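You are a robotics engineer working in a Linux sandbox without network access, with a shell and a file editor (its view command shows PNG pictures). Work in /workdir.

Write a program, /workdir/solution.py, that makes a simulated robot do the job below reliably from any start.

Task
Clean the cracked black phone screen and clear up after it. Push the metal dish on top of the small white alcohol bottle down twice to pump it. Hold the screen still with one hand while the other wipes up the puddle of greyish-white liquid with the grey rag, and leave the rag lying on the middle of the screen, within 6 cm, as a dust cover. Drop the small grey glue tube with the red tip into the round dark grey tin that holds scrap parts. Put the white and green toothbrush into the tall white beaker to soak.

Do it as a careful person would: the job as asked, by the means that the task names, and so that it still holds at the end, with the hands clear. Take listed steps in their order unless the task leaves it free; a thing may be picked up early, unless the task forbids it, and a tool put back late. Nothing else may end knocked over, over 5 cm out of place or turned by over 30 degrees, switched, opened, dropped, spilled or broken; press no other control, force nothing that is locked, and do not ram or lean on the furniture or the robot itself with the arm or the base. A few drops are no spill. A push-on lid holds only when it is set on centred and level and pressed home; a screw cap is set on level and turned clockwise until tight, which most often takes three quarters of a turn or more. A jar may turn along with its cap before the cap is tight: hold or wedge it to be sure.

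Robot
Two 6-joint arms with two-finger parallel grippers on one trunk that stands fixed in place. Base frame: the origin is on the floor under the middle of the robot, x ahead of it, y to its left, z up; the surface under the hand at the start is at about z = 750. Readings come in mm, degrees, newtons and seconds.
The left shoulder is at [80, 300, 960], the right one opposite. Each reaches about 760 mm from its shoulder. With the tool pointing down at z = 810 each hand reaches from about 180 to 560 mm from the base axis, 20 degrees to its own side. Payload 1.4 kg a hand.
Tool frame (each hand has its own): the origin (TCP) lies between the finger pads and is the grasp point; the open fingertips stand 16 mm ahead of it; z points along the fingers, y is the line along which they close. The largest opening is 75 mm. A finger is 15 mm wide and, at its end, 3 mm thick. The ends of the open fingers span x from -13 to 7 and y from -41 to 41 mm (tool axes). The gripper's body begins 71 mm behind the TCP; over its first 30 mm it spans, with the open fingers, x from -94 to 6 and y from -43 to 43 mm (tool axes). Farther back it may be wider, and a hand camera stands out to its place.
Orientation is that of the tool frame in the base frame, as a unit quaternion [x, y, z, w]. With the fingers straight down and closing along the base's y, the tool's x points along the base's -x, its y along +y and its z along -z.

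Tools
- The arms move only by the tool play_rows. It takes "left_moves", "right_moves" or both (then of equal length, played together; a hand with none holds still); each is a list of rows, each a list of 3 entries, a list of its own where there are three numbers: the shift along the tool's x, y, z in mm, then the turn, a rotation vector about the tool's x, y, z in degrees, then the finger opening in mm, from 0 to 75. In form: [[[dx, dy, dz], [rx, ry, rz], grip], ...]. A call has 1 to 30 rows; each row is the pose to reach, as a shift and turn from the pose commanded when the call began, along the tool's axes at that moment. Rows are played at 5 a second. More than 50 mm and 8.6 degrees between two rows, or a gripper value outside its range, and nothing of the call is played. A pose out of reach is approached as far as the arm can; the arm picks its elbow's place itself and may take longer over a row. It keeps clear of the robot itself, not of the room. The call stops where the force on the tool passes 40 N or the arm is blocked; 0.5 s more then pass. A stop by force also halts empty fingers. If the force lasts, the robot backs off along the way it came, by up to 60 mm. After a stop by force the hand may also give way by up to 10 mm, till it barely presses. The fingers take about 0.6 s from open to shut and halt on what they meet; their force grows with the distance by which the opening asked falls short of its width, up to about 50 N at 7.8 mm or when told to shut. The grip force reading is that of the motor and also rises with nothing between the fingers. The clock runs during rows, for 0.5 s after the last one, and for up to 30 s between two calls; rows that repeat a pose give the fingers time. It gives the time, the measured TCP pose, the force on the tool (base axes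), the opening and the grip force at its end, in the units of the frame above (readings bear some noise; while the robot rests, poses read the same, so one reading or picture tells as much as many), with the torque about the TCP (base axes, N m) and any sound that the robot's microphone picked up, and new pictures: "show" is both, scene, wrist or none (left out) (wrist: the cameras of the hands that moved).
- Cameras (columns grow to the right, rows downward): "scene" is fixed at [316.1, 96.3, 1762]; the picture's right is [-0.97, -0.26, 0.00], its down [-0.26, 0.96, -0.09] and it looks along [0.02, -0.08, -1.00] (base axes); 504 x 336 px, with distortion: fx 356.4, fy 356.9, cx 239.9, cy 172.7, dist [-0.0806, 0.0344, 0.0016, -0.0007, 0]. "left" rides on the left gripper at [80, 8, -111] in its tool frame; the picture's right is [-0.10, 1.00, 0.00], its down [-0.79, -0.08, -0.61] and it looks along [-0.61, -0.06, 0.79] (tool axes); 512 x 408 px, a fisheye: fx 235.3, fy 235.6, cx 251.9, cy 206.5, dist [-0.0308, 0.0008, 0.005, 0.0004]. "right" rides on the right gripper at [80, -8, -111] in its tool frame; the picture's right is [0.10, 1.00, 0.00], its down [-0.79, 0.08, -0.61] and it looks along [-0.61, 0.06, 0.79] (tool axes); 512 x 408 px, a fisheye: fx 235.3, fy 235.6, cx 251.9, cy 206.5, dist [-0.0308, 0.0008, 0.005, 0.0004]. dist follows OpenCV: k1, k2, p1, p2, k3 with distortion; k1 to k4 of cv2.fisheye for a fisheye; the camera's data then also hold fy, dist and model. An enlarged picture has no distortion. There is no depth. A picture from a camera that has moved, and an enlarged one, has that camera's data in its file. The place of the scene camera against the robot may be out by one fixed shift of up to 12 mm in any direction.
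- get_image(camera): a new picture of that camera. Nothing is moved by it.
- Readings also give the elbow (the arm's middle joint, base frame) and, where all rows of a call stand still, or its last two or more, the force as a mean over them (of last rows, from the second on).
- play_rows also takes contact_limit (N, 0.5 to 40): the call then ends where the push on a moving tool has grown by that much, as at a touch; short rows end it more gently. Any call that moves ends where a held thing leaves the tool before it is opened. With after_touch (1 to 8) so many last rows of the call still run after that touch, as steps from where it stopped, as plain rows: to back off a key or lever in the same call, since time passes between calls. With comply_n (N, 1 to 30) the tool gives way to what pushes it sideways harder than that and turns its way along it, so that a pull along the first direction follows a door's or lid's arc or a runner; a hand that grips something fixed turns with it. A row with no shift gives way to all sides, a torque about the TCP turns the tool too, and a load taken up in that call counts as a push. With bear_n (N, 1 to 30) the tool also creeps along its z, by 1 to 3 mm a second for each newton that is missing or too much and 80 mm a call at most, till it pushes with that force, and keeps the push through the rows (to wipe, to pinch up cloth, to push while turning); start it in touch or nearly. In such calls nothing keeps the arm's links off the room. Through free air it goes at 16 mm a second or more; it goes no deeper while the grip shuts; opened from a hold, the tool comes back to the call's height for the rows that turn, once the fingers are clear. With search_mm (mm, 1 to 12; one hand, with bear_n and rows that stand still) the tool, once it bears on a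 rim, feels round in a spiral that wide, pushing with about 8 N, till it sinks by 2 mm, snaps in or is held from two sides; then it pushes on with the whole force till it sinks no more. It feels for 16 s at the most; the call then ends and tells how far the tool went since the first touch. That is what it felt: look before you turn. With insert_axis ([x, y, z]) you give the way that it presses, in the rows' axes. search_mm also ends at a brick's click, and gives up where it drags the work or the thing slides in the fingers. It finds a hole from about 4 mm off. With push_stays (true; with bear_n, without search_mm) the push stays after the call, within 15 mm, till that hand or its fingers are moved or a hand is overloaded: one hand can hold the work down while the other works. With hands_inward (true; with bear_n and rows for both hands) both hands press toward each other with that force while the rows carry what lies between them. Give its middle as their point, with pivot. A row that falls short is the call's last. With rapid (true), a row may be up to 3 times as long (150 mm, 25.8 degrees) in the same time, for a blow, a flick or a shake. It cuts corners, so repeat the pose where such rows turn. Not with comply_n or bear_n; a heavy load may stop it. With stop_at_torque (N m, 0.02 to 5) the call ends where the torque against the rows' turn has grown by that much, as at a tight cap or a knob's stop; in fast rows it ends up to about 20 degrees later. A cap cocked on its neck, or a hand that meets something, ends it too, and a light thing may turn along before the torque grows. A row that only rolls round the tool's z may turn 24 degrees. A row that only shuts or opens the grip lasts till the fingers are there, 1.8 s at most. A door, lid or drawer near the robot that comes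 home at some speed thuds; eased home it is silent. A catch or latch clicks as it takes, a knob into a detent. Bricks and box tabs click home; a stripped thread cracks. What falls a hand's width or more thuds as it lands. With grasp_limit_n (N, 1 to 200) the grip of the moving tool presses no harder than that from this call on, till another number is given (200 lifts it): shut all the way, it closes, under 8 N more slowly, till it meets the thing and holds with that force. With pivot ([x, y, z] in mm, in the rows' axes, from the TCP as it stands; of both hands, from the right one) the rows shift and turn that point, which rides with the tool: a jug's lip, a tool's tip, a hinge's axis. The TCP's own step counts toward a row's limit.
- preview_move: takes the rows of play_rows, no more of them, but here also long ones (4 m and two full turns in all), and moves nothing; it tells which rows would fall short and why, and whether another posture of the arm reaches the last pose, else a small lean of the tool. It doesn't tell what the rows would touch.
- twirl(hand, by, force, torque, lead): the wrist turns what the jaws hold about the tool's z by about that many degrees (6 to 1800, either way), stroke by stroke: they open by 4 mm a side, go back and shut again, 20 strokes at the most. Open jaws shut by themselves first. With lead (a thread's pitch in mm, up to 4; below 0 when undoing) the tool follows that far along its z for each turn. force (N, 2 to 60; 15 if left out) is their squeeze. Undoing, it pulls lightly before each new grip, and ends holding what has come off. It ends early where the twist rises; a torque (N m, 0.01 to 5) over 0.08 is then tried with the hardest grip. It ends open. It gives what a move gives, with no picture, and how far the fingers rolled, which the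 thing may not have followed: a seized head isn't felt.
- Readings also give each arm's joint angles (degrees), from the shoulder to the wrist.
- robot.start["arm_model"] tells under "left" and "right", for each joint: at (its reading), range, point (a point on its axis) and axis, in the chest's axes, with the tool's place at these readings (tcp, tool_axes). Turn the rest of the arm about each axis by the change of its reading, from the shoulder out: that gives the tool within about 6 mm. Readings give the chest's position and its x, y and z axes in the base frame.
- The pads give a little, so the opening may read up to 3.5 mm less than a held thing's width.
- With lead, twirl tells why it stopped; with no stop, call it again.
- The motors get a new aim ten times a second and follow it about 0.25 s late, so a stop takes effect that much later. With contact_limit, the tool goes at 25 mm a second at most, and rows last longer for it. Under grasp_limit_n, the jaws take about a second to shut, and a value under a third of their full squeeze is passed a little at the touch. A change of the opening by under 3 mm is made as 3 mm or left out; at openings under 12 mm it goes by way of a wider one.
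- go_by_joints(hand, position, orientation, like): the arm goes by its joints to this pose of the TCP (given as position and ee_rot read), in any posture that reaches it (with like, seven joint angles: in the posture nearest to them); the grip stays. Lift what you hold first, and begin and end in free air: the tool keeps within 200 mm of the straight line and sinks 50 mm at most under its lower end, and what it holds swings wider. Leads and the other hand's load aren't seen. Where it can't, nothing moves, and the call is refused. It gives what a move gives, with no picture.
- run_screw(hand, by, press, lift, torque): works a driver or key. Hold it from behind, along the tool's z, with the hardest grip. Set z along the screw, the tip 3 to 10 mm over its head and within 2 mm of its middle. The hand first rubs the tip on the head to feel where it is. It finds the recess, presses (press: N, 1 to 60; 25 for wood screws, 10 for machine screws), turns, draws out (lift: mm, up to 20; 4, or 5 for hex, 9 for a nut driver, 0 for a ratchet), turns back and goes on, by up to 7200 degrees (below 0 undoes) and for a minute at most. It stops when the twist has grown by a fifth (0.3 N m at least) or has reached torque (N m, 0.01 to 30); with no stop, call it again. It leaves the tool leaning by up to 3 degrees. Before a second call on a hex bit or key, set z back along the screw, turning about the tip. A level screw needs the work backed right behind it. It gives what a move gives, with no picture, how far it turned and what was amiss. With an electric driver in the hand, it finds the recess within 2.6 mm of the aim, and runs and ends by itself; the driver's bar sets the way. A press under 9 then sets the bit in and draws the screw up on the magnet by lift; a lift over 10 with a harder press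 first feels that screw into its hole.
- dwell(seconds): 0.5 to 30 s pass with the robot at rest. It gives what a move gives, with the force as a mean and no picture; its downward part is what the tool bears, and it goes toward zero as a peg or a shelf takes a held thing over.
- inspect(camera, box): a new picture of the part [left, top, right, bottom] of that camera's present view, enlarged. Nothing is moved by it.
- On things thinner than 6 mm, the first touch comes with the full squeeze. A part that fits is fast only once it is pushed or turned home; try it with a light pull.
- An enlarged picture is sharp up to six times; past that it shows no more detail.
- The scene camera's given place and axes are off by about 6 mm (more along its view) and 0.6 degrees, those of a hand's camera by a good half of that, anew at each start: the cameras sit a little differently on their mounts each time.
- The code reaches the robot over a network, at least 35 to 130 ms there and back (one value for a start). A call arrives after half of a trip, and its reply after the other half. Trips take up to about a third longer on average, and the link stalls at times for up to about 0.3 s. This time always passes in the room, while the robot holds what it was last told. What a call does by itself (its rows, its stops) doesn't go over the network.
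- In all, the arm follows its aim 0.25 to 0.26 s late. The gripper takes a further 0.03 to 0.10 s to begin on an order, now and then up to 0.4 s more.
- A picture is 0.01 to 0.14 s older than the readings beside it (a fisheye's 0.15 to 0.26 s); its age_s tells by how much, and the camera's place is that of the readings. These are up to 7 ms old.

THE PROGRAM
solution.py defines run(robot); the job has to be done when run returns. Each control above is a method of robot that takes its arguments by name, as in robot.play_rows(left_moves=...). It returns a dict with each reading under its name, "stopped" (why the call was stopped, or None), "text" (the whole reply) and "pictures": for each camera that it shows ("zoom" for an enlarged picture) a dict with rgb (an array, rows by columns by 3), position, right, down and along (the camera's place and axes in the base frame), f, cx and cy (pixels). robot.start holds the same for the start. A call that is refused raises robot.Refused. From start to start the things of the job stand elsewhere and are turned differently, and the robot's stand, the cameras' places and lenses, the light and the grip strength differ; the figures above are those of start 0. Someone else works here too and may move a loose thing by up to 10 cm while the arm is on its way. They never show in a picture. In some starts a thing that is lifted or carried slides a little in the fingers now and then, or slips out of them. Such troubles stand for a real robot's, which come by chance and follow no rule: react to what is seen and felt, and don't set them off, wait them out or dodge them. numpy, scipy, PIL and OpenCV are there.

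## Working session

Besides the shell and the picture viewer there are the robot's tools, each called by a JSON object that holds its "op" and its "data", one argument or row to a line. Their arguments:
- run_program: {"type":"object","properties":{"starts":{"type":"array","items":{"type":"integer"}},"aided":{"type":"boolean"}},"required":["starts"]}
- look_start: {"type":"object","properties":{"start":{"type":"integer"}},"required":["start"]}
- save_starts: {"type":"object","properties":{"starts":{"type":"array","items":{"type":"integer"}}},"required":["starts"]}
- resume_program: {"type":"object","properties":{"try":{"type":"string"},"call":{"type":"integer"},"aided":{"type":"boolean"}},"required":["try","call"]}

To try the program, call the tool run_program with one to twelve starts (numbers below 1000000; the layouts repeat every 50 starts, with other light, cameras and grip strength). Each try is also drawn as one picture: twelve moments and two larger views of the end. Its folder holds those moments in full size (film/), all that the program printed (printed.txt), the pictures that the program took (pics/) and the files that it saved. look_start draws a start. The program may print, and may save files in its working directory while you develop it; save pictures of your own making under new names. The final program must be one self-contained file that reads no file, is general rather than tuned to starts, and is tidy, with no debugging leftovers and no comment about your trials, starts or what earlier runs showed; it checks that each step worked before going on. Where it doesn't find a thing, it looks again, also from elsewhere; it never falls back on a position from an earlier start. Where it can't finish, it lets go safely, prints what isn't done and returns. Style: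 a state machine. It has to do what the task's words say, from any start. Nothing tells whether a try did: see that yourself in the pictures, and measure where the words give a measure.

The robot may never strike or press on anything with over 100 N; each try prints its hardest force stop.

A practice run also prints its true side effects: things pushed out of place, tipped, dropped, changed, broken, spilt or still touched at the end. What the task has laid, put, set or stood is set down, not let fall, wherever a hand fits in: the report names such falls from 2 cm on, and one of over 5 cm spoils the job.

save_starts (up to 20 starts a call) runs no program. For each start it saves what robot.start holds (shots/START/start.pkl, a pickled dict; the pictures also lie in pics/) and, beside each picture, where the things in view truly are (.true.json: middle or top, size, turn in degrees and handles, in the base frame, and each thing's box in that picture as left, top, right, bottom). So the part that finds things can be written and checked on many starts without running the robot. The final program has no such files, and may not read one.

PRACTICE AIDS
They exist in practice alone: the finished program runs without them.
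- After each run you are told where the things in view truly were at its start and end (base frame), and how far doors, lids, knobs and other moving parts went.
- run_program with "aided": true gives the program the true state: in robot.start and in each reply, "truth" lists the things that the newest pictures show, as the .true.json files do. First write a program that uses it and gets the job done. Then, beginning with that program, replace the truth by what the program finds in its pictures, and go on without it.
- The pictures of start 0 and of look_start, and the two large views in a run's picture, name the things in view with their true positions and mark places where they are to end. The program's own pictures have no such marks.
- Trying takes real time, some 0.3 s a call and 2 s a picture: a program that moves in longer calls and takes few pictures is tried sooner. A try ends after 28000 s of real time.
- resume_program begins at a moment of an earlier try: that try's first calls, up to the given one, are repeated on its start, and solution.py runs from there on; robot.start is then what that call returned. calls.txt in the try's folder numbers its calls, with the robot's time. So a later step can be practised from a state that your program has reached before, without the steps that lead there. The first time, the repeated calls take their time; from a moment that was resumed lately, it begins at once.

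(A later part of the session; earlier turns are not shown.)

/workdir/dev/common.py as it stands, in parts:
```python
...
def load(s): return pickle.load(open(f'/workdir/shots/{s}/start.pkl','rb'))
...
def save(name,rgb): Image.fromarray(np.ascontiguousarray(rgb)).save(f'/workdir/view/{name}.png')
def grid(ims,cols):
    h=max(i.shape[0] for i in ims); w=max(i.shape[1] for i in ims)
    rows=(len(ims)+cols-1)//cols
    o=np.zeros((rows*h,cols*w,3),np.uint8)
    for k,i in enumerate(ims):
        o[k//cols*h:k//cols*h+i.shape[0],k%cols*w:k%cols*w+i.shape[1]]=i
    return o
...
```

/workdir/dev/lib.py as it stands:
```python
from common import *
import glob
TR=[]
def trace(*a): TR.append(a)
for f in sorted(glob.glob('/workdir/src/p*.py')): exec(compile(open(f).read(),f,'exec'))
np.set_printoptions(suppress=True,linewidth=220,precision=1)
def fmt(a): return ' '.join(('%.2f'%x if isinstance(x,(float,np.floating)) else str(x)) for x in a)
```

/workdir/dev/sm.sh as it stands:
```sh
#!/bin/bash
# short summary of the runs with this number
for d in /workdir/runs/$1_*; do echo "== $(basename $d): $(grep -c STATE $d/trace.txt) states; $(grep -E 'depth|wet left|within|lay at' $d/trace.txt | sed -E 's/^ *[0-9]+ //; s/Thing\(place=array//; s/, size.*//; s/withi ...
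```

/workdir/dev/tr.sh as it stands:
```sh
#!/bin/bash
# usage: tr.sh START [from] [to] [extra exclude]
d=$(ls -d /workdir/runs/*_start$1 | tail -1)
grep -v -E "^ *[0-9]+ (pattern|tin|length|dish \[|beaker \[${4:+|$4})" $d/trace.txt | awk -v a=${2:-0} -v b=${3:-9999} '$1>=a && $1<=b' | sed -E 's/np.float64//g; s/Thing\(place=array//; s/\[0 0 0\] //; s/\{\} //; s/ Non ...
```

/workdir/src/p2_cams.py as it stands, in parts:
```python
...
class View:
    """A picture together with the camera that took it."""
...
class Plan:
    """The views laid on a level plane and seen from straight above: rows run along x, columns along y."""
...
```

{"op": "run_program", "data": {
  "starts": [7,8,11,14,16,17,18,19]
}}

```text
start 7: the program ran to its end; ended at 290 s after 160 calls; force stops 0; side effects: none; picture: runs/019_start7/film.png
truly, at the start (base frame, mm): alcohol dish middle [675.0, 75.0, 843.0], slid to -0.0 (shut 0.0, open 7.0); grey cleaning rag middle [333.0, -149.0, 767.0], its own corners [[302.0, -135.0, 762.0], [317.0, -123.0, 756.0], [308.0, -134.0, 756.0], [310.0, -149.0, 755.0]], 30% lying open; cracked phone screen middle [347.0, -37.0, 754.0], turned -93.0 degrees; small glue tube middle [322.0, 229.0, 754.0], turned -131.0 degrees; scrap tin middle [400.0, 235.0, 768.0], turned -90.0 degrees; cleaning brush middle [458.0, -174.0, 761.0], turned 45.0 degrees; waste water beaker middle [565.0, 70.0, 811.0], turned -90.0 degrees; flux syringe middle [430.0, -267.0, 759.0], turned 26.0 degrees; dead camera module middle [400.0, 252.0, 757.0], turned -90.0 degrees; cross precision screwdriver middle [437.0, -240.0, 759.0], turned 26.0 degrees; dead camera module middle [408.0, 235.0, 757.0], turned -70.0 degrees; tweezer leaf middle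 [389.0, -229.0, 757.0], turned to -0.0 degrees (shut 0.0, open 3.0); flux brush middle [452.0, -244.0, 756.0], turned 26.0 degrees; heat switch middle [350.0, -425.0, 811.0], turned to -9.0 degrees (shut -9.0, open 9.0); dead camera module middle [400.0, 218.0, 757.0], turned -50.0 degrees; black tweezers middle [387.0, -232.0, 754.0], turned -132.0 degrees
truly, at the end (base frame, mm): alcohol dish middle [676.0, 75.0, 843.0], slid to -0.0 (shut 0.0, open 7.0); grey cleaning rag middle [348.0, -39.0, 772.0], its own corners [[323.0, -19.0, 772.0], [343.0, -12.0, 763.0], [331.0, -20.0, 759.0], [325.0, -29.0, 760.0]], 27% lying open; cracked phone screen middle [350.0, -40.0, 754.0], turned -94.0 degrees; small glue tube middle [388.0, 231.0, 771.0], turned -140.0 degrees; scrap tin middle [400.0, 235.0, 768.0], turned -90.0 degrees; cleaning brush middle [567.0, 76.0, 819.0], turned -153.0 degrees; waste water beaker middle [565.0, 70.0, 811.0], turned -90.0 degrees; heat switch middle [350.0, -425.0, 811.0], turned to -9.0 degrees (shut -9.0, open 9.0); microscope head middle [467.0, 520.0, 961.0], slid to 30.0 (shut 0.0, open 30.0); vacuum switch middle [350.0, -455.0, 811.0], turned to -9.0 degrees (shut -9.0, open 9.0); focus knob middle [522.0, 488.0, 962.0], turned to 269.8 degrees (shut 0.0, open 270.0); dead camera module middle [401.0, 255.0, 757.0], turned -89.0 degrees; dead camera module middle [411.0, 234.0, 757.0], turned -77.0 degrees; dead camera module middle [400.0, 218.0, 757.0], turned -50.0 degrees; tweezer leaf middle [389.0, -229.0, 757.0], turned to -0.0 degrees (shut 0.0, open 3.0); flux syringe middle [430.0, -267.0, 759.0], turned 26.0 degrees
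truly, parts that move: alcohol dish slides from 0 (shut) to 7 (open) mm: -0 at the start, -0 to 7 on the way, -0 at the end; tweezer leaf turns from 0 (shut) to 3 (open) degrees: -0 at the start, -0 to -0 on the way, -0 at the end; heat switch turns from -9 (shut) to 9 (open) degrees: -9 at the start, -9 to -9 on the way, -9 at the end; vacuum switch turns from -9 (shut) to 9 (open) degrees: -9 at the start, -9 to -9 on the way, -9 at the end; microscope head slides from 0 (shut) to 30 (open) mm: 30 at the start, 30 to 30 on the way, 30 at the end; focus knob turns from 0 (shut) to 270 (open) degrees: 269.8 at the start, 269.8 to 269.8 on the way, 269.8 at the end; flip phone lid turns from 0 (shut) to 160 (open) degrees: -0 at the start, -0 to -0 on the way, -0 at the end
The job is done.

start 8: the program ran to its end; ended at 321 s after 190 calls; force stops 0; side effects: none; picture: runs/019_start8/film.png
truly, at the start (base frame, mm): alcohol dish middle [625.0, 75.0, 843.0], slid to -0.0 (shut 0.0, open 7.0); grey cleaning rag middle [283.0, -149.0, 767.0], its own corners [[252.0, -135.0, 762.0], [267.0, -123.0, 756.0], [258.0, -134.0, 756.0], [260.0, -149.0, 755.0]], 30% lying open; cracked phone screen middle [297.0, -37.0, 754.0], turned -93.0 degrees; small glue tube middle [346.0, 158.0, 754.0], turned -49.0 degrees; scrap tin middle [350.0, 235.0, 768.0], turned -90.0 degrees; cleaning brush middle [408.0, -174.0, 761.0], turned 45.0 degrees; waste water beaker middle [515.0, 70.0, 811.0], turned -90.0 degrees; flux syringe middle [380.0, -267.0, 759.0], turned 26.0 degrees; cross precision screwdriver middle [387.0, -240.0, 759.0], turned 26.0 degrees; flux brush middle [402.0, -244.0, 756.0], turned 26.0 degrees; dead camera module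 middle [350.0, 252.0, 757.0], turned -90.0 degrees; steel probe middle [398.0, -224.0, 755.0], turned 18.0 degrees; dead camera module middle [358.0, 235.0, 757.0], turned -70.0 degrees; tweezer leaf middle [339.0, -229.0, 757.0], turned to -0.0 degrees (shut 0.0, open 3.0); nylon pry stick middle [402.0, -210.0, 754.0], turned 26.0 degrees; black tweezers middle [337.0, -232.0, 754.0], turned -132.0 degrees
truly, at the end (base frame, mm): alcohol dish middle [631.0, 72.0, 843.0], slid to -0.0 (shut 0.0, open 7.0); grey cleaning rag middle [294.0, -45.0, 770.0], its own corners [[262.0, -38.0, 778.0], [282.0, -20.0, 773.0], [272.0, -20.0, 766.0], [271.0, -31.0, 763.0]], 30% lying open; cracked phone screen middle [298.0, -40.0, 754.0], turned -93.0 degrees; small glue tube middle [346.0, 231.0, 761.0], turned -16.0 degrees; scrap tin middle [350.0, 235.0, 768.0], turned -90.0 degrees; cleaning brush middle [519.0, 73.0, 819.0], turned -141.0 degrees; waste water beaker middle [515.0, 70.0, 811.0], turned -90.0 degrees; microscope head middle [417.0, 520.0, 961.0], slid to 30.0 (shut 0.0, open 30.0); focus knob middle [472.0, 488.0, 962.0], turned to 269.8 degrees (shut 0.0, open 270.0); heat switch middle [300.0, -425.0, 811.0], turned to -9.0 degrees (shut -9.0, open 9.0); vacuum switch middle [300.0, -455.0, 811.0], turned to -9.0 degrees (shut -9.0, open 9.0); flux syringe middle [380.0, -267.0, 759.0], turned 26.0 degrees; dead camera module middle [350.0, 252.0, 757.0], turned -90.0 degrees; cross precision screwdriver middle [387.0, -240.0, 759.0], turned 26.0 degrees; tweezer leaf middle [339.0, -229.0, 757.0], turned to -0.0 degrees (shut 0.0, open 3.0); dead camera module middle [358.0, 235.0, 757.0], turned -70.0 degrees
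truly, parts that move: alcohol dish slides from 0 (shut) to 7 (open) mm: -0 at the start, -0 to 7 on the way, -0 at the end; tweezer leaf turns from 0 (shut) to 3 (open) degrees: -0 at the start, -0 to -0 on the way, -0 at the end; microscope head slides from 0 (shut) to 30 (open) mm: 30 at the start, 30 to 30 on the way, 30 at the end; focus knob turns from 0 (shut) to 270 (open) degrees: 269.8 at the start, 269.8 to 269.8 on the way, 269.8 at the end; heat switch turns from -9 (shut) to 9 (open) degrees: -9 at the start, -9 to -9 on the way, -9 at the end; vacuum switch turns from -9 (shut) to 9 (open) degrees: -9 at the start, -9 to -9 on the way, -9 at the end; flip phone lid turns from 0 (shut) to 160 (open) degrees: -0 at the start, -0 to -0 on the way, -0 at the end
The job is done.

start 11: the program ran to its end; ended at 317 s after 173 calls; force stops 0; side effects: none; picture: runs/019_start11/film.png
truly, at the start (base frame, mm): alcohol dish middle [675.0, 25.0, 843.0], slid to -0.0 (shut 0.0, open 7.0); grey cleaning rag middle [333.0, -199.0, 767.0], its own corners [[302.0, -185.0, 762.0], [317.0, -173.0, 756.0], [308.0, -184.0, 756.0], [310.0, -199.0, 755.0]], 30% lying open; cracked phone screen middle [347.0, -87.0, 754.0], turned -93.0 degrees; small glue tube middle [389.0, 111.0, 754.0], turned 21.0 degrees; scrap tin middle [400.0, 185.0, 768.0], turned -90.0 degrees; cleaning brush middle [458.0, -224.0, 761.0], turned 45.0 degrees; waste water beaker middle [565.0, 20.0, 811.0], turned -90.0 degrees; cross precision screwdriver middle [437.0, -290.0, 759.0], turned 26.0 degrees; tweezer leaf middle [389.0, -279.0, 757.0], turned to -0.0 degrees (shut 0.0, open 3.0); flux syringe middle [430.0, -317.0, 759.0], turned 26.0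 degrees; black tweezers middle [387.0, -282.0, 754.0], turned -132.0 degrees; flux brush middle [452.0, -294.0, 756.0], turned 26.0 degrees; steel probe middle [448.0, -274.0, 755.0], turned 18.0 degrees; nylon pry stick middle [452.0, -260.0, 754.0], turned 26.0 degrees; dead camera module middle [400.0, 202.0, 757.0], turned -90.0 degrees; dead camera module middle [408.0, 185.0, 757.0], turned -70.0 degrees
truly, at the end (base frame, mm): alcohol dish middle [677.0, 24.0, 843.0], slid to -0.0 (shut 0.0, open 7.0); grey cleaning rag middle [350.0, -113.0, 763.0], its own corners [[323.0, -155.0, 759.0], [325.0, -146.0, 766.0], [328.0, -74.0, 774.0], [329.0, -80.0, 764.0]], 51% lying open; cracked phone screen middle [349.0, -88.0, 754.0], turned -94.0 degrees; small glue tube middle [394.0, 182.0, 761.0], turned -28.0 degrees; scrap tin middle [400.0, 185.0, 768.0], turned -90.0 degrees; cleaning brush middle [568.0, 25.0, 819.0], turned -146.0 degrees; waste water beaker middle [565.0, 20.0, 811.0], turned -90.0 degrees; microscope head middle [467.0, 470.0, 961.0], slid to 30.0 (shut 0.0, open 30.0); focus knob middle [522.0, 438.0, 962.0], turned to 269.8 degrees (shut 0.0, open 270.0); heat switch middle [350.0, -475.0, 811.0], turned to -9.0 degrees (shut -9.0, open 9.0); vacuum switch middle [350.0, -505.0, 811.0], turned to -9.0 degrees (shut -9.0, open 9.0); tweezer leaf middle [389.0, -279.0, 757.0], turned to -0.0 degrees (shut 0.0, open 3.0); black tweezers middle [386.0, -282.0, 754.0], turned -131.0 degrees; cross precision screwdriver middle [437.0, -290.0, 759.0], turned 26.0 degrees; flux syringe middle [430.0, -317.0, 759.0], turned 26.0 degrees; flux brush middle [452.0, -294.0, 756.0], turned 26.0 degrees
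truly, parts that move: alcohol dish slides from 0 (shut) to 7 (open) mm: -0 at the start, -0 to 7 on the way, -0 at the end; tweezer leaf turns from 0 (shut) to 3 (open) degrees: -0 at the start, -0 to -0 on the way, -0 at the end; heat switch turns from -9 (shut) to 9 (open) degrees: -9 at the start, -9 to -9 on the way, -9 at the end; microscope head slides from 0 (shut) to 30 (open) mm: 30 at the start, 30 to 30 on the way, 30 at the end; focus knob turns from 0 (shut) to 270 (open) degrees: 269.8 at the start, 269.8 to 269.8 on the way, 269.8 at the end; vacuum switch turns from -9 (shut) to 9 (open) degrees: -9 at the start, -9 to -9 on the way, -9 at the end; flip phone lid turns from 0 (shut) to 160 (open) degrees: -0 at the start, -0 to -0 on the way, -0 at the end
The job is done.

start 14: the program ran to its end; ended at 413 s after 233 calls; force stops 0; side effects: none; picture: runs/019_start14/film.png
truly, at the start (base frame, mm): alcohol dish middle [675.0, 125.0, 843.0], slid to -0.0 (shut 0.0, open 7.0); grey cleaning rag middle [333.0, -99.0, 767.0], its own corners [[302.0, -85.0, 762.0], [317.0, -73.0, 756.0], [308.0, -84.0, 756.0], [310.0, -99.0, 755.0]], 30% lying open; cracked phone screen middle [347.0, 13.0, 754.0], turned -93.0 degrees; small glue tube middle [391.0, 202.0, 754.0], turned 15.0 degrees; scrap tin middle [400.0, 285.0, 768.0], turned -90.0 degrees; cleaning brush middle [458.0, -124.0, 761.0], turned 45.0 degrees; waste water beaker middle [565.0, 120.0, 811.0], turned -90.0 degrees; heat switch middle [350.0, -375.0, 811.0], turned to -9.0 degrees (shut -9.0, open 9.0); dead camera module middle [400.0, 302.0, 757.0], turned -90.0 degrees; dead camera module middle [408.0, 285.0, 757.0], turned -70.0 degrees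; dead camera module middle [400.0, 268.0, 757.0], turned -50.0 degrees; vacuum switch middle [350.0, -405.0, 811.0], turned to -9.0 degrees (shut -9.0, open 9.0); flux syringe middle [430.0, -217.0, 759.0], turned 26.0 degrees; cross precision screwdriver middle [437.0, -190.0, 759.0], turned 26.0 degrees; flux brush middle [452.0, -194.0, 756.0], turned 26.0 degrees; tweezer leaf middle [389.0, -179.0, 757.0], turned to -0.0 degrees (shut 0.0, open 3.0)
truly, at the end (base frame, mm): alcohol dish middle [683.0, 122.0, 843.0], slid to -0.0 (shut 0.0, open 7.0); grey cleaning rag middle [332.0, -107.0, 770.0], its own corners [[298.0, -110.0, 776.0], [318.0, -84.0, 770.0], [305.0, -87.0, 765.0], [307.0, -98.0, 759.0]], 31% lying open; cracked phone screen middle [348.0, 12.0, 754.0], turned -93.0 degrees; small glue tube middle [408.0, 282.0, 760.0], turned -10.0 degrees; scrap tin middle [406.0, 286.0, 768.0], turned -91.0 degrees; cleaning brush middle [570.0, 120.0, 819.0], turned -150.0 degrees; waste water beaker middle [565.0, 120.0, 811.0], turned -90.0 degrees; heat switch middle [350.0, -375.0, 811.0], turned to -9.0 degrees (shut -9.0, open 9.0); vacuum switch middle [350.0, -405.0, 811.0], turned to -9.0 degrees (shut -9.0, open 9.0); microscope head middle [467.0, 570.0, 961.0], slid to 30.0 (shut 0.0, open 30.0); focus knob middle [522.0, 538.0, 962.0], turned to 269.8 degrees (shut 0.0, open 270.0); temperature dial middle [349.0, -525.0, 818.0], turned to -0.0 degrees (shut 0.0, open 270.0); heated screen separator middle [412.0, -455.0, 790.0], turned -90.0 degrees; dead camera module middle [425.0, 299.0, 757.0], turned -73.0 degrees; dead camera module middle [422.0, 269.0, 757.0], turned -48.0 degrees; dead camera module middle [432.0, 285.0, 757.0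], turned -92.0 degrees
truly, parts that move: alcohol dish slides from 0 (shut) to 7 (open) mm: -0 at the start, -0 to 7 on the way, -0 at the end; heat switch turns from -9 (shut) to 9 (open) degrees: -9 at the start, -9 to -9 on the way, -9 at the end; vacuum switch turns from -9 (shut) to 9 (open) degrees: -9 at the start, -9 to -9 on the way, -9 at the end; tweezer leaf turns from 0 (shut) to 3 (open) degrees: -0 at the start, -0 to -0 on the way, -0 at the end; microscope head slides from 0 (shut) to 30 (open) mm: 30 at the start, 30 to 30 on the way, 30 at the end; focus knob turns from 0 (shut) to 270 (open) degrees: 269.8 at the start, 269.8 to 269.8 on the way, 269.8 at the end; temperature dial turns from 0 (shut) to 270 (open) degrees: -0 at the start, -0 to -0 on the way, -0 at the end; flip phone lid turns from 0 (shut) to 160 (open) degrees: -0 at the start, -0 to -0 on the way, -0 at the end
Not done: wipe the screen and leave the rag on its middle (the right hand is empty).

start 16: the program ran to its end; ended at 345 s after 199 calls; force stops 0; side effects: none; picture: runs/019_start16/film.png
truly, at the start (base frame, mm): alcohol dish middle [625.0, 125.0, 843.0], slid to -0.0 (shut 0.0, open 7.0); grey cleaning rag middle [283.0, -99.0, 767.0], its own corners [[252.0, -85.0, 762.0], [267.0, -73.0, 756.0], [258.0, -84.0, 756.0], [260.0, -99.0, 755.0]], 30% lying open; cracked phone screen middle [297.0, 13.0, 754.0], turned -93.0 degrees; small glue tube middle [330.0, 216.0, 754.0], turned -164.0 degrees; scrap tin middle [350.0, 285.0, 768.0], turned -90.0 degrees; cleaning brush middle [408.0, -124.0, 761.0], turned 45.0 degrees; waste water beaker middle [515.0, 120.0, 811.0], turned -90.0 degrees; dead camera module middle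 [358.0, 285.0, 757.0], turned -70.0 degrees; dead camera module middle [350.0, 302.0, 757.0], turned -90.0 degrees; dead camera module middle [350.0, 268.0, 757.0], turned -50.0 degrees; heat switch middle [300.0, -375.0, 811.0], turned to -9.0 degrees (shut -9.0, open 9.0); flux syringe middle [380.0, -217.0, 759.0], turned 26.0 degrees; star precision screwdriver middle [500.0, -295.0, 755.0], turned -6.0 degrees; flip phone lid middle [496.0, 282.0, 764.0], turned to -0.0 degrees (shut 0.0, open 160.0); double wipe sachet middle [438.0, 231.0, 751.0], turned -74.0 degrees; flat precision screwdriver middle [505.0, -322.0, 755.0], turned 3.0 degrees
truly, at the end (base frame, mm): alcohol dish middle [629.0, 123.0, 843.0], slid to -0.0 (shut 0.0, open 7.0); grey cleaning rag middle [291.0, 4.0, 772.0], its own corners [[264.0, 21.0, 777.0], [292.0, 32.0, 770.0], [275.0, 30.0, 760.0], [271.0, 20.0, 761.0]], 29% lying open; cracked phone screen middle [297.0, 11.0, 754.0], turned -93.0 degrees; small glue tube middle [348.0, 286.0, 762.0], turned -177.0 degrees; scrap tin middle [350.0, 285.0, 768.0], turned -90.0 degrees; cleaning brush middle [520.0, 122.0, 819.0], turned -142.0 degrees; waste water beaker middle [515.0, 120.0, 811.0], turned -90.0 degrees; heat switch middle [300.0, -375.0, 811.0], turned to -9.0 degrees (shut -9.0, open 9.0); vacuum switch middle [300.0, -405.0, 811.0], turned to -9.0 degrees (shut -9.0, open 9.0); microscope head middle [417.0, 570.0, 961.0], slid to 30.0 (shut 0.0, open 30.0); focus knob middle [472.0, 538.0, 962.0], turned to 269.8 degrees (shut 0.0, open 270.0); heated screen separator middle [362.0, -455.0, 790.0], turned -90.0 degrees; temperature dial middle [299.0, -525.0, 818.0], turned to -0.0 degrees (shut 0.0, open 270.0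); dead camera module middle [350.0, 302.0, 757.0], turned -90.0 degrees; dead camera module middle [358.0, 285.0, 757.0], turned -70.0 degrees; dead camera module middle [350.0, 268.0, 757.0], turned -50.0 degrees
truly, parts that move: alcohol dish slides from 0 (shut) to 7 (open) mm: -0 at the start, -0 to 7 on the way, -0 at the end; heat switch turns from -9 (shut) to 9 (open) degrees: -9 at the start, -9 to -9 on the way, -9 at the end; flip phone lid turns from 0 (shut) to 160 (open) degrees: -0 at the start, -0 to -0 on the way, -0 at the end; vacuum switch turns from -9 (shut) to 9 (open) degrees: -9 at the start, -9 to -9 on the way, -9 at the end; tweezer leaf turns from 0 (shut) to 3 (open) degrees: -0 at the start, -0 to -0 on the way, -0 at the end; microscope head slides from 0 (shut) to 30 (open) mm: 30 at the start, 30 to 30 on the way, 30 at the end; focus knob turns from 0 (shut) to 270 (open) degrees: 269.8 at the start, 269.8 to 269.8 on the way, 269.8 at the end; temperature dial turns from 0 (shut) to 270 (open) degrees: -0 at the start, -0 to -0 on the way, -0 at the end
The job is done.

start 17: the program ran to its end; ended at 345 s after 179 calls; force stops 0; side effects: none; picture: runs/019_start17/film.png
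truly, at the start (base frame, mm): alcohol dish middle [625.0, 25.0, 843.0], slid to -0.0 (shut 0.0, open 7.0); grey cleaning rag middle [283.0, -199.0, 767.0], its own corners [[252.0, -185.0, 762.0], [267.0, -173.0, 756.0], [258.0, -184.0, 756.0], [260.0, -199.0, 755.0]], 30% lying open; cracked phone screen middle [297.0, -87.0, 754.0], turned -93.0 degrees; small glue tube middle [309.0, 103.0, 754.0], turned 124.0 degrees; scrap tin middle [350.0, 185.0, 768.0], turned -90.0 degrees; cleaning brush middle [408.0, -224.0, 761.0], turned 45.0 degrees; waste water beaker middle [515.0, 20.0, 811.0], turned -90.0 degrees; flux syringe middle [380.0, -317.0, 759.0], turned 26.0 degrees; flux brush middle [402.0, -294.0, 756.0], turned 26.0 degrees; cross precision screwdriver middle [387.0, -290.0, 759.0], turned 26.0 degrees; steel probe middle [398.0, -274.0, 755.0], turned 18.0 degrees; nylon pry stick middle [402.0, -260.0, 754.0], turned 26.0 degrees; tweezer leaf middle [339.0, -279.0, 757.0], turned to -0.0 degrees (shut 0.0, open 3.0); black tweezers middle [337.0, -282.0, 754.0], turned -132.0 degrees; dead camera module middle [350.0, 202.0, 757.0], turned -90.0 degrees; phone circuit board middle [475.0, -224.0, 754.0], turned -92.0 degrees
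truly, at the end (base frame, mm): alcohol dish middle [631.0, 21.0, 843.0], slid to -0.0 (shut 0.0, open 7.0); grey cleaning rag middle [315.0, -86.0, 772.0], its own corners [[286.0, -72.0, 774.0], [301.0, -66.0, 758.0], [292.0, -75.0, 757.0], [291.0, -82.0, 759.0]], 25% lying open; cracked phone screen middle [298.0, -89.0, 754.0], turned -93.0 degrees; small glue tube middle [345.0, 183.0, 760.0], turned 152.0 degrees; scrap tin middle [350.0, 185.0, 768.0], turned -90.0 degrees; cleaning brush middle [519.0, 23.0, 819.0], turned -142.0 degrees; waste water beaker middle [515.0, 20.0, 811.0], turned -90.0 degrees; microscope head middle [417.0, 470.0, 961.0], slid to 30.0 (shut 0.0, open 30.0); focus knob middle [472.0, 438.0, 962.0], turned to 269.8 degrees (shut 0.0, open 270.0); heat switch middle [300.0, -475.0, 811.0], turned to -9.0 degrees (shut -9.0, open 9.0); vacuum switch middle [300.0, -505.0, 811.0], turned to -9.0 degrees (shut -9.0, open 9.0); tweezer leaf middle [338.0, -279.0, 757.0], turned to -0.0 degrees (shut 0.0, open 3.0); cross precision screwdriver middle [387.0, -290.0, 759.0], turned 26.0 degrees; flux syringe middle [380.0, -317.0, 759.0], turned 26.0 degrees; black tweezers middle [336.0, -282.0, 754.0], turned -131.0 degrees; flux brush middle [402.0, -294.0, 756.0], turned 26.0 degrees
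truly, parts that move: alcohol dish slides from 0 (shut) to 7 (open) mm: -0 at the start, -0 to 7 on the way, -0 at the end; tweezer leaf turns from 0 (shut) to 3 (open) degrees: -0 at the start, -0 to -0 on the way, -0 at the end; microscope head slides from 0 (shut) to 30 (open) mm: 30 at the start, 30 to 30 on the way, 30 at the end; focus knob turns from 0 (shut) to 270 (open) degrees: 269.8 at the start, 269.8 to 269.8 on the way, 269.8 at the end; heat switch turns from -9 (shut) to 9 (open) degrees: -9 at the start, -9 to -9 on the way, -9 at the end; vacuum switch turns from -9 (shut) to 9 (open) degrees: -9 at the start, -9 to -9 on the way, -9 at the end; flip phone lid turns from 0 (shut) to 160 (open) degrees: -0 at the start, -0 to -0 on the way, -0 at the end
The job is done.

start 18: the program ran to its end; ended at 367 s after 197 calls; force stops 0; side effects: none; picture: runs/019_start18/film.png
truly, at the start (base frame, mm): alcohol dish middle [625.0, 25.0, 843.0], slid to -0.0 (shut 0.0, open 7.0); grey cleaning rag middle [283.0, -199.0, 767.0], its own corners [[252.0, -185.0, 762.0], [267.0, -173.0, 756.0], [258.0, -184.0, 756.0], [260.0, -199.0, 755.0]], 30% lying open; cracked phone screen middle [297.0, -87.0, 754.0], turned -93.0 degrees; small glue tube middle [275.0, 138.0, 754.0], turned -55.0 degrees; scrap tin middle [350.0, 185.0, 768.0], turned -90.0 degrees; cleaning brush middle [408.0, -224.0, 761.0], turned 45.0 degrees; waste water beaker middle [515.0, 20.0, 811.0], turned -90.0 degrees; flux syringe middle [380.0, -317.0, 759.0], turned 26.0 degrees; flux brush middle [402.0, -294.0, 756.0], turned 26.0 degrees; cross precision screwdriver middle [387.0, -290.0, 759.0], turned 26.0 degrees; steel probe middle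 [398.0, -274.0, 755.0], turned 18.0 degrees; nylon pry stick middle [402.0, -260.0, 754.0], turned 26.0 degrees; tweezer leaf middle [339.0, -279.0, 757.0], turned to -0.0 degrees (shut 0.0, open 3.0); black tweezers middle [337.0, -282.0, 754.0], turned -132.0 degrees; dead camera module middle [350.0, 202.0, 757.0], turned -90.0 degrees; phone circuit board middle [475.0, -224.0, 754.0], turned -92.0 degrees
truly, at the end (base frame, mm): alcohol dish middle [634.0, 20.0, 843.0], slid to -0.0 (shut 0.0, open 7.0); grey cleaning rag middle [298.0, -95.0, 770.0], its own corners [[264.0, -93.0, 776.0], [281.0, -74.0, 776.0], [278.0, -67.0, 765.0], [277.0, -80.0, 762.0]], 32% lying open; cracked phone screen middle [298.0, -89.0, 754.0], turned -93.0 degrees; small glue tube middle [345.0, 182.0, 761.0], turned -26.0 degrees; scrap tin middle [350.0, 185.0, 768.0], turned -90.0 degrees; cleaning brush middle [521.0, 22.0, 819.0], turned -135.0 degrees; waste water beaker middle [515.0, 20.0, 811.0], turned -90.0 degrees; microscope head middle [417.0, 470.0, 961.0], slid to 30.0 (shut 0.0, open 30.0); focus knob middle [472.0, 438.0, 962.0], turned to 269.8 degrees (shut 0.0, open 270.0); heat switch middle [300.0, -475.0, 811.0], turned to -9.0 degrees (shut -9.0, open 9.0); vacuum switch middle [300.0, -505.0, 811.0], turned to -9.0 degrees (shut -9.0, open 9.0); tweezer leaf middle [338.0, -279.0, 757.0], turned to -0.0 degrees (shut 0.0, open 3.0); cross precision screwdriver middle [387.0, -290.0, 759.0], turned 26.0 degrees; flux syringe middle [380.0, -317.0, 759.0], turned 26.0 degrees; black tweezers middle [336.0, -282.0, 754.0], turned -131.0 degrees; flux brush middle [402.0, -294.0, 756.0], turned 26.0 degrees
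truly, parts that move: alcohol dish slides from 0 (shut) to 7 (open) mm: -0 at the start, -0 to 7 on the way, -0 at the end; tweezer leaf turns from 0 (shut) to 3 (open) degrees: -0 at the start, -0 to -0 on the way, -0 at the end; microscope head slides from 0 (shut) to 30 (open) mm: 30 at the start, 30 to 30 on the way, 30 at the end; focus knob turns from 0 (shut) to 270 (open) degrees: 269.8 at the start, 269.8 to 269.8 on the way, 269.8 at the end; heat switch turns from -9 (shut) to 9 (open) degrees: -9 at the start, -9 to -9 on the way, -9 at the end; vacuum switch turns from -9 (shut) to 9 (open) degrees: -9 at the start, -9 to -9 on the way, -9 at the end; flip phone lid turns from 0 (shut) to 160 (open) degrees: -0 at the start, -0 to -0 on the way, -0 at the end
The job is done.

start 19: the program ran to its end; ended at 320 s after 179 calls; force stops 0; side effects: none; picture: runs/019_start19/film.png
truly, at the start (base frame, mm): alcohol dish middle [675.0, 25.0, 843.0], slid to -0.0 (shut 0.0, open 7.0); grey cleaning rag middle [333.0, -199.0, 767.0], its own corners [[302.0, -185.0, 762.0], [317.0, -173.0, 756.0], [308.0, -184.0, 756.0], [310.0, -199.0, 755.0]], 30% lying open; cracked phone screen middle [347.0, -87.0, 754.0], turned -93.0 degrees; small glue tube middle [322.0, 162.0, 754.0], turned -145.0 degrees; scrap tin middle [400.0, 185.0, 768.0], turned -90.0 degrees; cleaning brush middle [458.0, -224.0, 761.0], turned 45.0 degrees; waste water beaker middle [565.0, 20.0, 811.0], turned -90.0 degrees; cross precision screwdriver middle [437.0, -290.0, 759.0], turned 26.0 degrees; tweezer leaf middle [389.0, -279.0, 757.0], turned to -0.0 degrees (shut 0.0, open 3.0); flux syringe middle [430.0, -317.0, 759.0], turned 26.0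 degrees; black tweezers middle [387.0, -282.0, 754.0], turned -132.0 degrees; flux brush middle [452.0, -294.0, 756.0], turned 26.0 degrees; steel probe middle [448.0, -274.0, 755.0], turned 18.0 degrees; nylon pry stick middle [452.0, -260.0, 754.0], turned 26.0 degrees; dead camera module middle [400.0, 202.0, 757.0], turned -90.0 degrees; dead camera module middle [408.0, 185.0, 757.0], turned -70.0 degrees
truly, at the end (base frame, mm): alcohol dish middle [676.0, 24.0, 843.0], slid to -0.0 (shut 0.0, open 7.0); grey cleaning rag middle [350.0, -89.0, 771.0], its own corners [[317.0, -79.0, 778.0], [335.0, -63.0, 767.0], [326.0, -69.0, 763.0], [328.0, -79.0, 758.0]], 28% lying open; cracked phone screen middle [347.0, -88.0, 754.0], turned -93.0 degrees; small glue tube middle [394.0, 182.0, 761.0], turned -23.0 degrees; scrap tin middle [400.0, 185.0, 768.0], turned -90.0 degrees; cleaning brush middle [569.0, 23.0, 819.0], turned -147.0 degrees; waste water beaker middle [565.0, 20.0, 811.0], turned -90.0 degrees; microscope head middle [467.0, 470.0, 961.0], slid to 30.0 (shut 0.0, open 30.0); focus knob middle [522.0, 438.0, 962.0], turned to 269.8 degrees (shut 0.0, open 270.0); heat switch middle [350.0, -475.0, 811.0], turned to -9.0 degrees (shut -9.0, open 9.0); vacuum switch middle [350.0, -505.0, 811.0], turned to -9.0 degrees (shut -9.0, open 9.0); tweezer leaf middle [388.0, -278.0, 757.0], turned to -0.0 degrees (shut 0.0, open 3.0); black tweezers middle [386.0, -281.0, 754.0], turned -130.0 degrees; cross precision screwdriver middle [437.0, -290.0, 759.0], turned 26.0 degrees; flux syringe middle [430.0, -317.0, 759.0], turned 26.0 degrees; flux brush middle [452.0, -294.0, 756.0], turned 26.0 degrees
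truly, parts that move: alcohol dish slides from 0 (shut) to 7 (open) mm: -0 at the start, -0 to 7 on the way, -0 at the end; tweezer leaf turns from 0 (shut) to 3 (open) degrees: -0 at the start, -0 to -0 on the way, -0 at the end; heat switch turns from -9 (shut) to 9 (open) degrees: -9 at the start, -9 to -9 on the way, -9 at the end; microscope head slides from 0 (shut) to 30 (open) mm: 30 at the start, 30 to 30 on the way, 30 at the end; focus knob turns from 0 (shut) to 270 (open) degrees: 269.8 at the start, 269.8 to 269.8 on the way, 269.8 at the end; vacuum switch turns from -9 (shut) to 9 (open) degrees: -9 at the start, -9 to -9 on the way, -9 at the end; flip phone lid turns from 0 (shut) to 160 (open) degrees: -0 at the start, -0 to -0 on the way, -0 at the end
The job is done.
```

```bash
cd /workdir/dev; ./sm.sh 019; grep -c INJECT /workdir/runs/019_*/trace.txt
```

```text
== 019_start11: 31 states; depth 9 2;depth 8 2;wet left 0;red 23;green 0;green 0;lay at ([ 334.7, -293.9, 762. ]), yaw=264;green 316;red 40;green 316;
112 TROUBLE injected slip
== 019_start14: 35 states; depth 11 4;depth 11 6;red 28;green 0;lay at ([414.1, 40.3, 762. ]), yaw=108;green 356;green 360;red 44;
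 46 TROUBLE injected slip
 82 TROUBLE the right hand is empty
111 TROUBLE the right hand is empty
140 TROUBLE the right hand is empty
== 019_start16: 33 states; depth 11 6;depth 11 6;wet left 0;red 0;red 72;green 0;lay at ([ 271. , -182.7, 762. ]), yaw=270;green 412;red 81;green 409;
 32 TROUBLE injected slip
102 TROUBLE injected slip
== 019_start17: 30 states; depth 9 3;depth 9 4;wet left 0;red 0;red 57;green 0;lay at ([ 287.7, -282.2, 762. ]), yaw=264;green 328;red 71;green 331;
 88 TROUBLE something holds the left hand back
== 019_start18: 34 states; depth 10 4;depth 10 4;wet left 0;red 20;green 0;lay at ([ 375.8, -108.8, 762. ]), yaw=276;green 0;lay at ([400. , -88.8, 762. ]), yaw=306;green 396;red 44;green 397;
136 TROUBLE injected slip
== 019_start19: 30 states; depth 11 4;depth 11 1;wet left 0;red 17;green 0;lay at ([ 335.2, -295.1, 762. ]), yaw=264;green 334;green 325;red 44;
 30 TROUBLE the right hand is empty
== 019_start7: 30 states; depth 8 2;depth 8 2;wet left 0;red 47;green 0;lay at ([ 345.1, -224.3, 762. ]), yaw=264;green 400;green 401;red 46;
 87 TROUBLE injected slip
== 019_start8: 35 states; depth 9 4;depth 8 1;wet left 0;red 0;red 23;green 0;lay at ([ 278.9, -231. , 762. ]), yaw=264;green 0;green 310;green 312;red 44;
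 76 TROUBLE the left hand has no room at the tube
144 TROUBLE a place is out of the right arm's reach
/workdir/runs/019_start11/trace.txt:4
/workdir/runs/019_start14/trace.txt:4
/workdir/runs/019_start16/trace.txt:4
/workdir/runs/019_start17/trace.txt:4
/workdir/runs/019_start18/trace.txt:4
/workdir/runs/019_start19/trace.txt:4
/workdir/runs/019_start7/trace.txt:4
/workdir/runs/019_start8/trace.txt:3
```

```bash
cd /workdir/dev; ./tr.sh 14 43 112 'learn|travel|spot (tin|beaker)' | cut -c1-150 | grep -v "play left" | head -70; echo; ./tr.sh 19 20 32 'learn|travel' | cut -c1-150
```

```text
 43 play right 28 {'bear_n': 2} tips [376.6 -16.2 756.4] miss [12. 33.9 -2.6] F [2.4 5.5 6.4] w 8.50 t88.80
 44 play right 5 tips [367.1 -37.9 764.1] miss [-8.6 -19.8 -25.2] F [0.2 1.1 -2.5] w 8.50 t90.40
 44 INJECT drop right [367.1 -37.9 764.1]
 46 TROUBLE injected slip
 46 STATE recover
 47 play right 6 tips [365.7 -43.6 806.1] miss [-3.4 -3.4 -4.9] F [0.2 1.2 -2.] w 8.80 t100.70
 48 play right 7 tips [328.1 -110.2 804.9] miss [-1.5 -2.7 1.8] F [5. 2.1 -0.4] w 8.80 t102.70
 49 play right 10 tips [329.8 -108.2 762.8] miss [0.1 -0.7 2.8] F [-0.5 -1.1 2.5] w 8.80 t105.20
 50 play right 4 tips [329.4 -109.2 759.8] miss [-0.6 -0.8 -3.] F [0.4 -0.6 1.3] w 61.90 t107.60
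 51 play right 6 tips [328.6 -110.8 804.1] miss [-0.7 -1.5 -0.7] F [0.4 0. -2.7] w 61.90 t109.40
 52 play right 24 tips [308.4 -324.1 1068.8] miss [-1. 0.9 1.9] F [-1.2 0.1 -4.1] w 61.90 t114.80
 55 STATE choose
 55 STATE take_rag
 60 spot rag ([561. , -122.8, 768.]), yaw=(94.2), size=((57.5), (33.5)))
 60 best -15.09 (array([0., 0., 0.]), 62, array([20.5, 64.8, 50.4, 48.9, 83. , -25.6]))
 61 play right 21 tips [562.2 -122.5 837.9] miss [1.1 0.3 2.] F [-10.6 -3.9 -1.] w 61.90 t129.00
 62 spot rag None
 62 spot rag None
 63 play right 21 tips [308.7 -324.5 1067.8] miss [-0.5 0.4 0.9] F [0.8 2.2 -2.6] w 61.90 t134.70
 68 spot rag ([561. , -122.8, 768.]), yaw=(94.3), size=((57.4), (33.6)))
 68 best -18.93 (array([0., 0., 0.]), 62, array([20.6, 64.6, 50.9, 47.1, 86.3, -10.9]))
 69 play right 21 tips [561.7 -123. 837.6] miss [0.6 -0.2 1.6] F [-12. -5.5 -0.8] w 61.90 t140.80
 70 spot rag None
 70 spot rag None
 71 play right 21 tips [308.6 -324.9 1067.1] miss [-0.6 -0. 0.2] F [0.4 1.5 -2.9] w 61.90 t146.60
 76 spot rag ([561. , -122.8, 768.]), yaw=(94.3), size=((57.4), (33.6)))
 76 best -18.87 (array([0., 0., 0.]), 62, array([20.6, 64.6, 51. , 47.1, 86.3, -10.9]))
 77 play right 21 tips [561.4 -123.1 836.7] miss [0.3 -0.3 0.7] F [-9.8 -4.3 -1.2] w 61.90 t152.80
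 78 spot rag None
 78 spot rag None
 79 play right 5 tips [558.3 -122.7 793.1] miss [-2.4 0.2 -6.] F [4. 0.9 0.7] w 61.90 t155.20
 80 spot rag None
 80 spot rag None
 81 play right 8 tips [559.6 -122.6 758.4] miss [-1.4 0.2 -2.7] F [-3.1 -1.7 1.5] w 61.90 t158.00
 82 play right 6 {'grasp_limit_n': 200} tips [560.5 -122.5 757.7] miss [0.9 0.1 -0.7] F [1.2 0.7 1.7] w 0.00 t160.20
 82 TROUBLE the right hand is empty
 82 STATE recover
 83 play right 6 tips [558. -123.8 796.3] miss [-2.2 -1.2 -6.6] F [-1.3 -0.4 -1.9] w 0.00 t161.90
 84 play right 22 tips [307. -324.9 1069.2] miss [-2.4 -0.1 2.3] F [-0.8 3. -4.8] w 0.00 t166.90
 84 STATE choose
 84 STATE take_rag
 89 spot rag ([561. , -122.8, 768.]), yaw=(94.3), size=((57.4), (33.6)))
 89 best -15.46 (array([0., 0., 0.]), 62, array([20.5, 65.1, 49.8, 48.9, 82.6, -25.6]))
 90 play right 21 tips [561.4 -121.4 840.] miss [0.2 1.2 4.1] F [-11.2 -4.3 -1.9] w 62.40 t172.90
 91 spot rag None
 91 spot rag None
 92 play right 21 tips [308.5 -325.7 1067.2] miss [-0.8 -0.9 0.3] F [-0.4 1.5 -2.1] w 62.40 t178.50
 97 spot rag ([561. , -122.8, 768.]), yaw=(94.4), size=((57.4), (33.6)))
 97 best -15.53 (array([0., 0., 0.]), 62, array([20.5, 65.2, 49.7, 49. , 82.6, -25.7]))
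 98 play right 21 tips [561.5 -121.2 839.7] miss [0.4 1.5 3.8] F [-9.7 -3.8 -1.6] w 62.40 t184.50
 99 spot rag None
 99 spot rag None
100 play right 21 tips [309.2 -323.9 1069.] miss [-0. 1.2 2.1] F [-0.1 1.3 -2.3] w 62.40 t190.10
105 spot rag ([561. , -122.8, 768.]), yaw=(94.2), size=((57.4), (33.5)))
105 best -15.53 (array([0., 0., 0.]), 62, array([20.5, 65.2, 49.7, 49.1, 82.5, -25.6]))
106 play right 21 tips [561.7 -124.6 836.8] miss [0.8 -2. 0.8] F [-8.5 -4. -0.9] w 62.40 t196.10
107 spot rag None
107 spot rag None
108 play right 6 tips [559.3 -122.3 794.] miss [-1.6 0.5 -5.] F [3.2 1.1 1.] w 62.40 t198.70
109 spot rag None
109 spot rag None
110 play right 8 tips [559.4 -121.5 760.2] miss [-1.5 1.3 -0.8] F [-2.9 -0.3 1.7] w 62.40 t201.50
111 play right 6 {'grasp_limit_n': 200} tips [560.4 -121.4 759.2] miss [1. 0.1 -1.] F [1. -0.9 1.4] w 0.00 t203.60
111 TROUBLE the right hand is empty
111 STATE recover
112 play right 6 tips [558.9 -122.7 800.4] miss [-1.3 -1.3 -3.9] F [1. -0.3 -3.5] w 0.00 t205.40

 20 play left 6 tips [670.4 22.6 872.3] miss [-1. 0.7 -10.9] F [-3.8 1. -1.6] w 0.00 t36.50
 21 play left 5 tips [674.6 24.1 855.9] miss [-0.9 2. 2.9] F [0.1 -0.1 0.6] w 0.00 t38.00
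 22 play left 8 [-0. -0. -6.] tips [673.8 22. 833.7] miss [-1.6 -0.2 -4.3] F [-4.5 2.4 10.1] w 0.00 t40.20
 22 depth 11.33 1.83
 23 play left 4 tips [676.9 20.6 840.3] miss [2.7 -1.2 6.5] F [-2. 1.1 2.8] w 0.00 t41.60
 24 play left 6 tips [676.1 22.6 873.8] miss [-0.3 1.7 -11.3] F [1. -0.5 -2.6] w 0.00 t43.40
 24 STATE tick_off
 24 STATE choose
 24 STATE take_rag
 24 INJECT move rag (20, 90, 0)
 24 best 15.00 (array([0., 0., 0.]), 62, array([28.1, 40.4, 99.6, 43.4, 88.3, 33.3]))
 25 play right 25 tips [352.4 -115.2 834.2] miss [-3.5 -0.9 -1.6] F [-2.9 -2.1 -0.3] w 61.90 t49.00
 26 spot rag ([351.7, -119.1, 768.]), yaw=(123.9), size=((55.4), (44.9)))
 27 play right 5 tips [352.1 -117.3 797.8] miss [0.5 1.6 -1.2] F [2.2 1. 1.5] w 61.90 t51.20
 28 spot rag ([351.1, -122.5, 768.]), yaw=(110.9), size=((60.6), (45.2)))
 29 play right 8 tips [352.1 -123.1 759.9] miss [1. -0.5 -1.1] F [0.7 -0.2 2.3] w 61.90 t54.00
 30 play right 6 {'grasp_limit_n': 200} tips [350.5 -124.2 757.6] miss [-1.5 -1. -2.1] F [-2.8 -1.1 0.2] w 0.00 t56.20
 30 TROUBLE the right hand is empty
 30 STATE recover
 31 play right 6 tips [350.6 -125.4 800.3] miss [0.1 -1.2 -2.3] F [-0.8 0.8 -1.7] w 0.00 t57.90
 32 play right 23 tips [307.8 -324.5 1069.8] miss [-1.5 0.5 2.7] F [-0.1 0.9 -1.9] w 0.00 t63.10
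```

```bash
cd /workdir/dev; cat > rag1.py <<'EOF'
from lib import *
L=pickle.load(open('/workdir/runs/019_start14/log.pkl','rb'))
views=[View(list(L[i][2]['pictures'].values())[0]) for i in range(55,60)]
print([L[i][0] for i in range(54,61)])
plan=Plan(views,[[240,-260],[660,160]],768,0.7)
a=plan.rgb[::-1,::-1]; b=np.dstack([np.uint8(plan.colours.pale*255)]*3)[::-1,::-1]
c=L[61][2]['pictures']['right']['rgb']
save('g1',grid([a,b,c],3))
EOF
python3 rag1.py
```

```text
['play_rows', 'get_image', 'inspect', 'inspect', 'inspect', 'inspect', 'play_rows']
```

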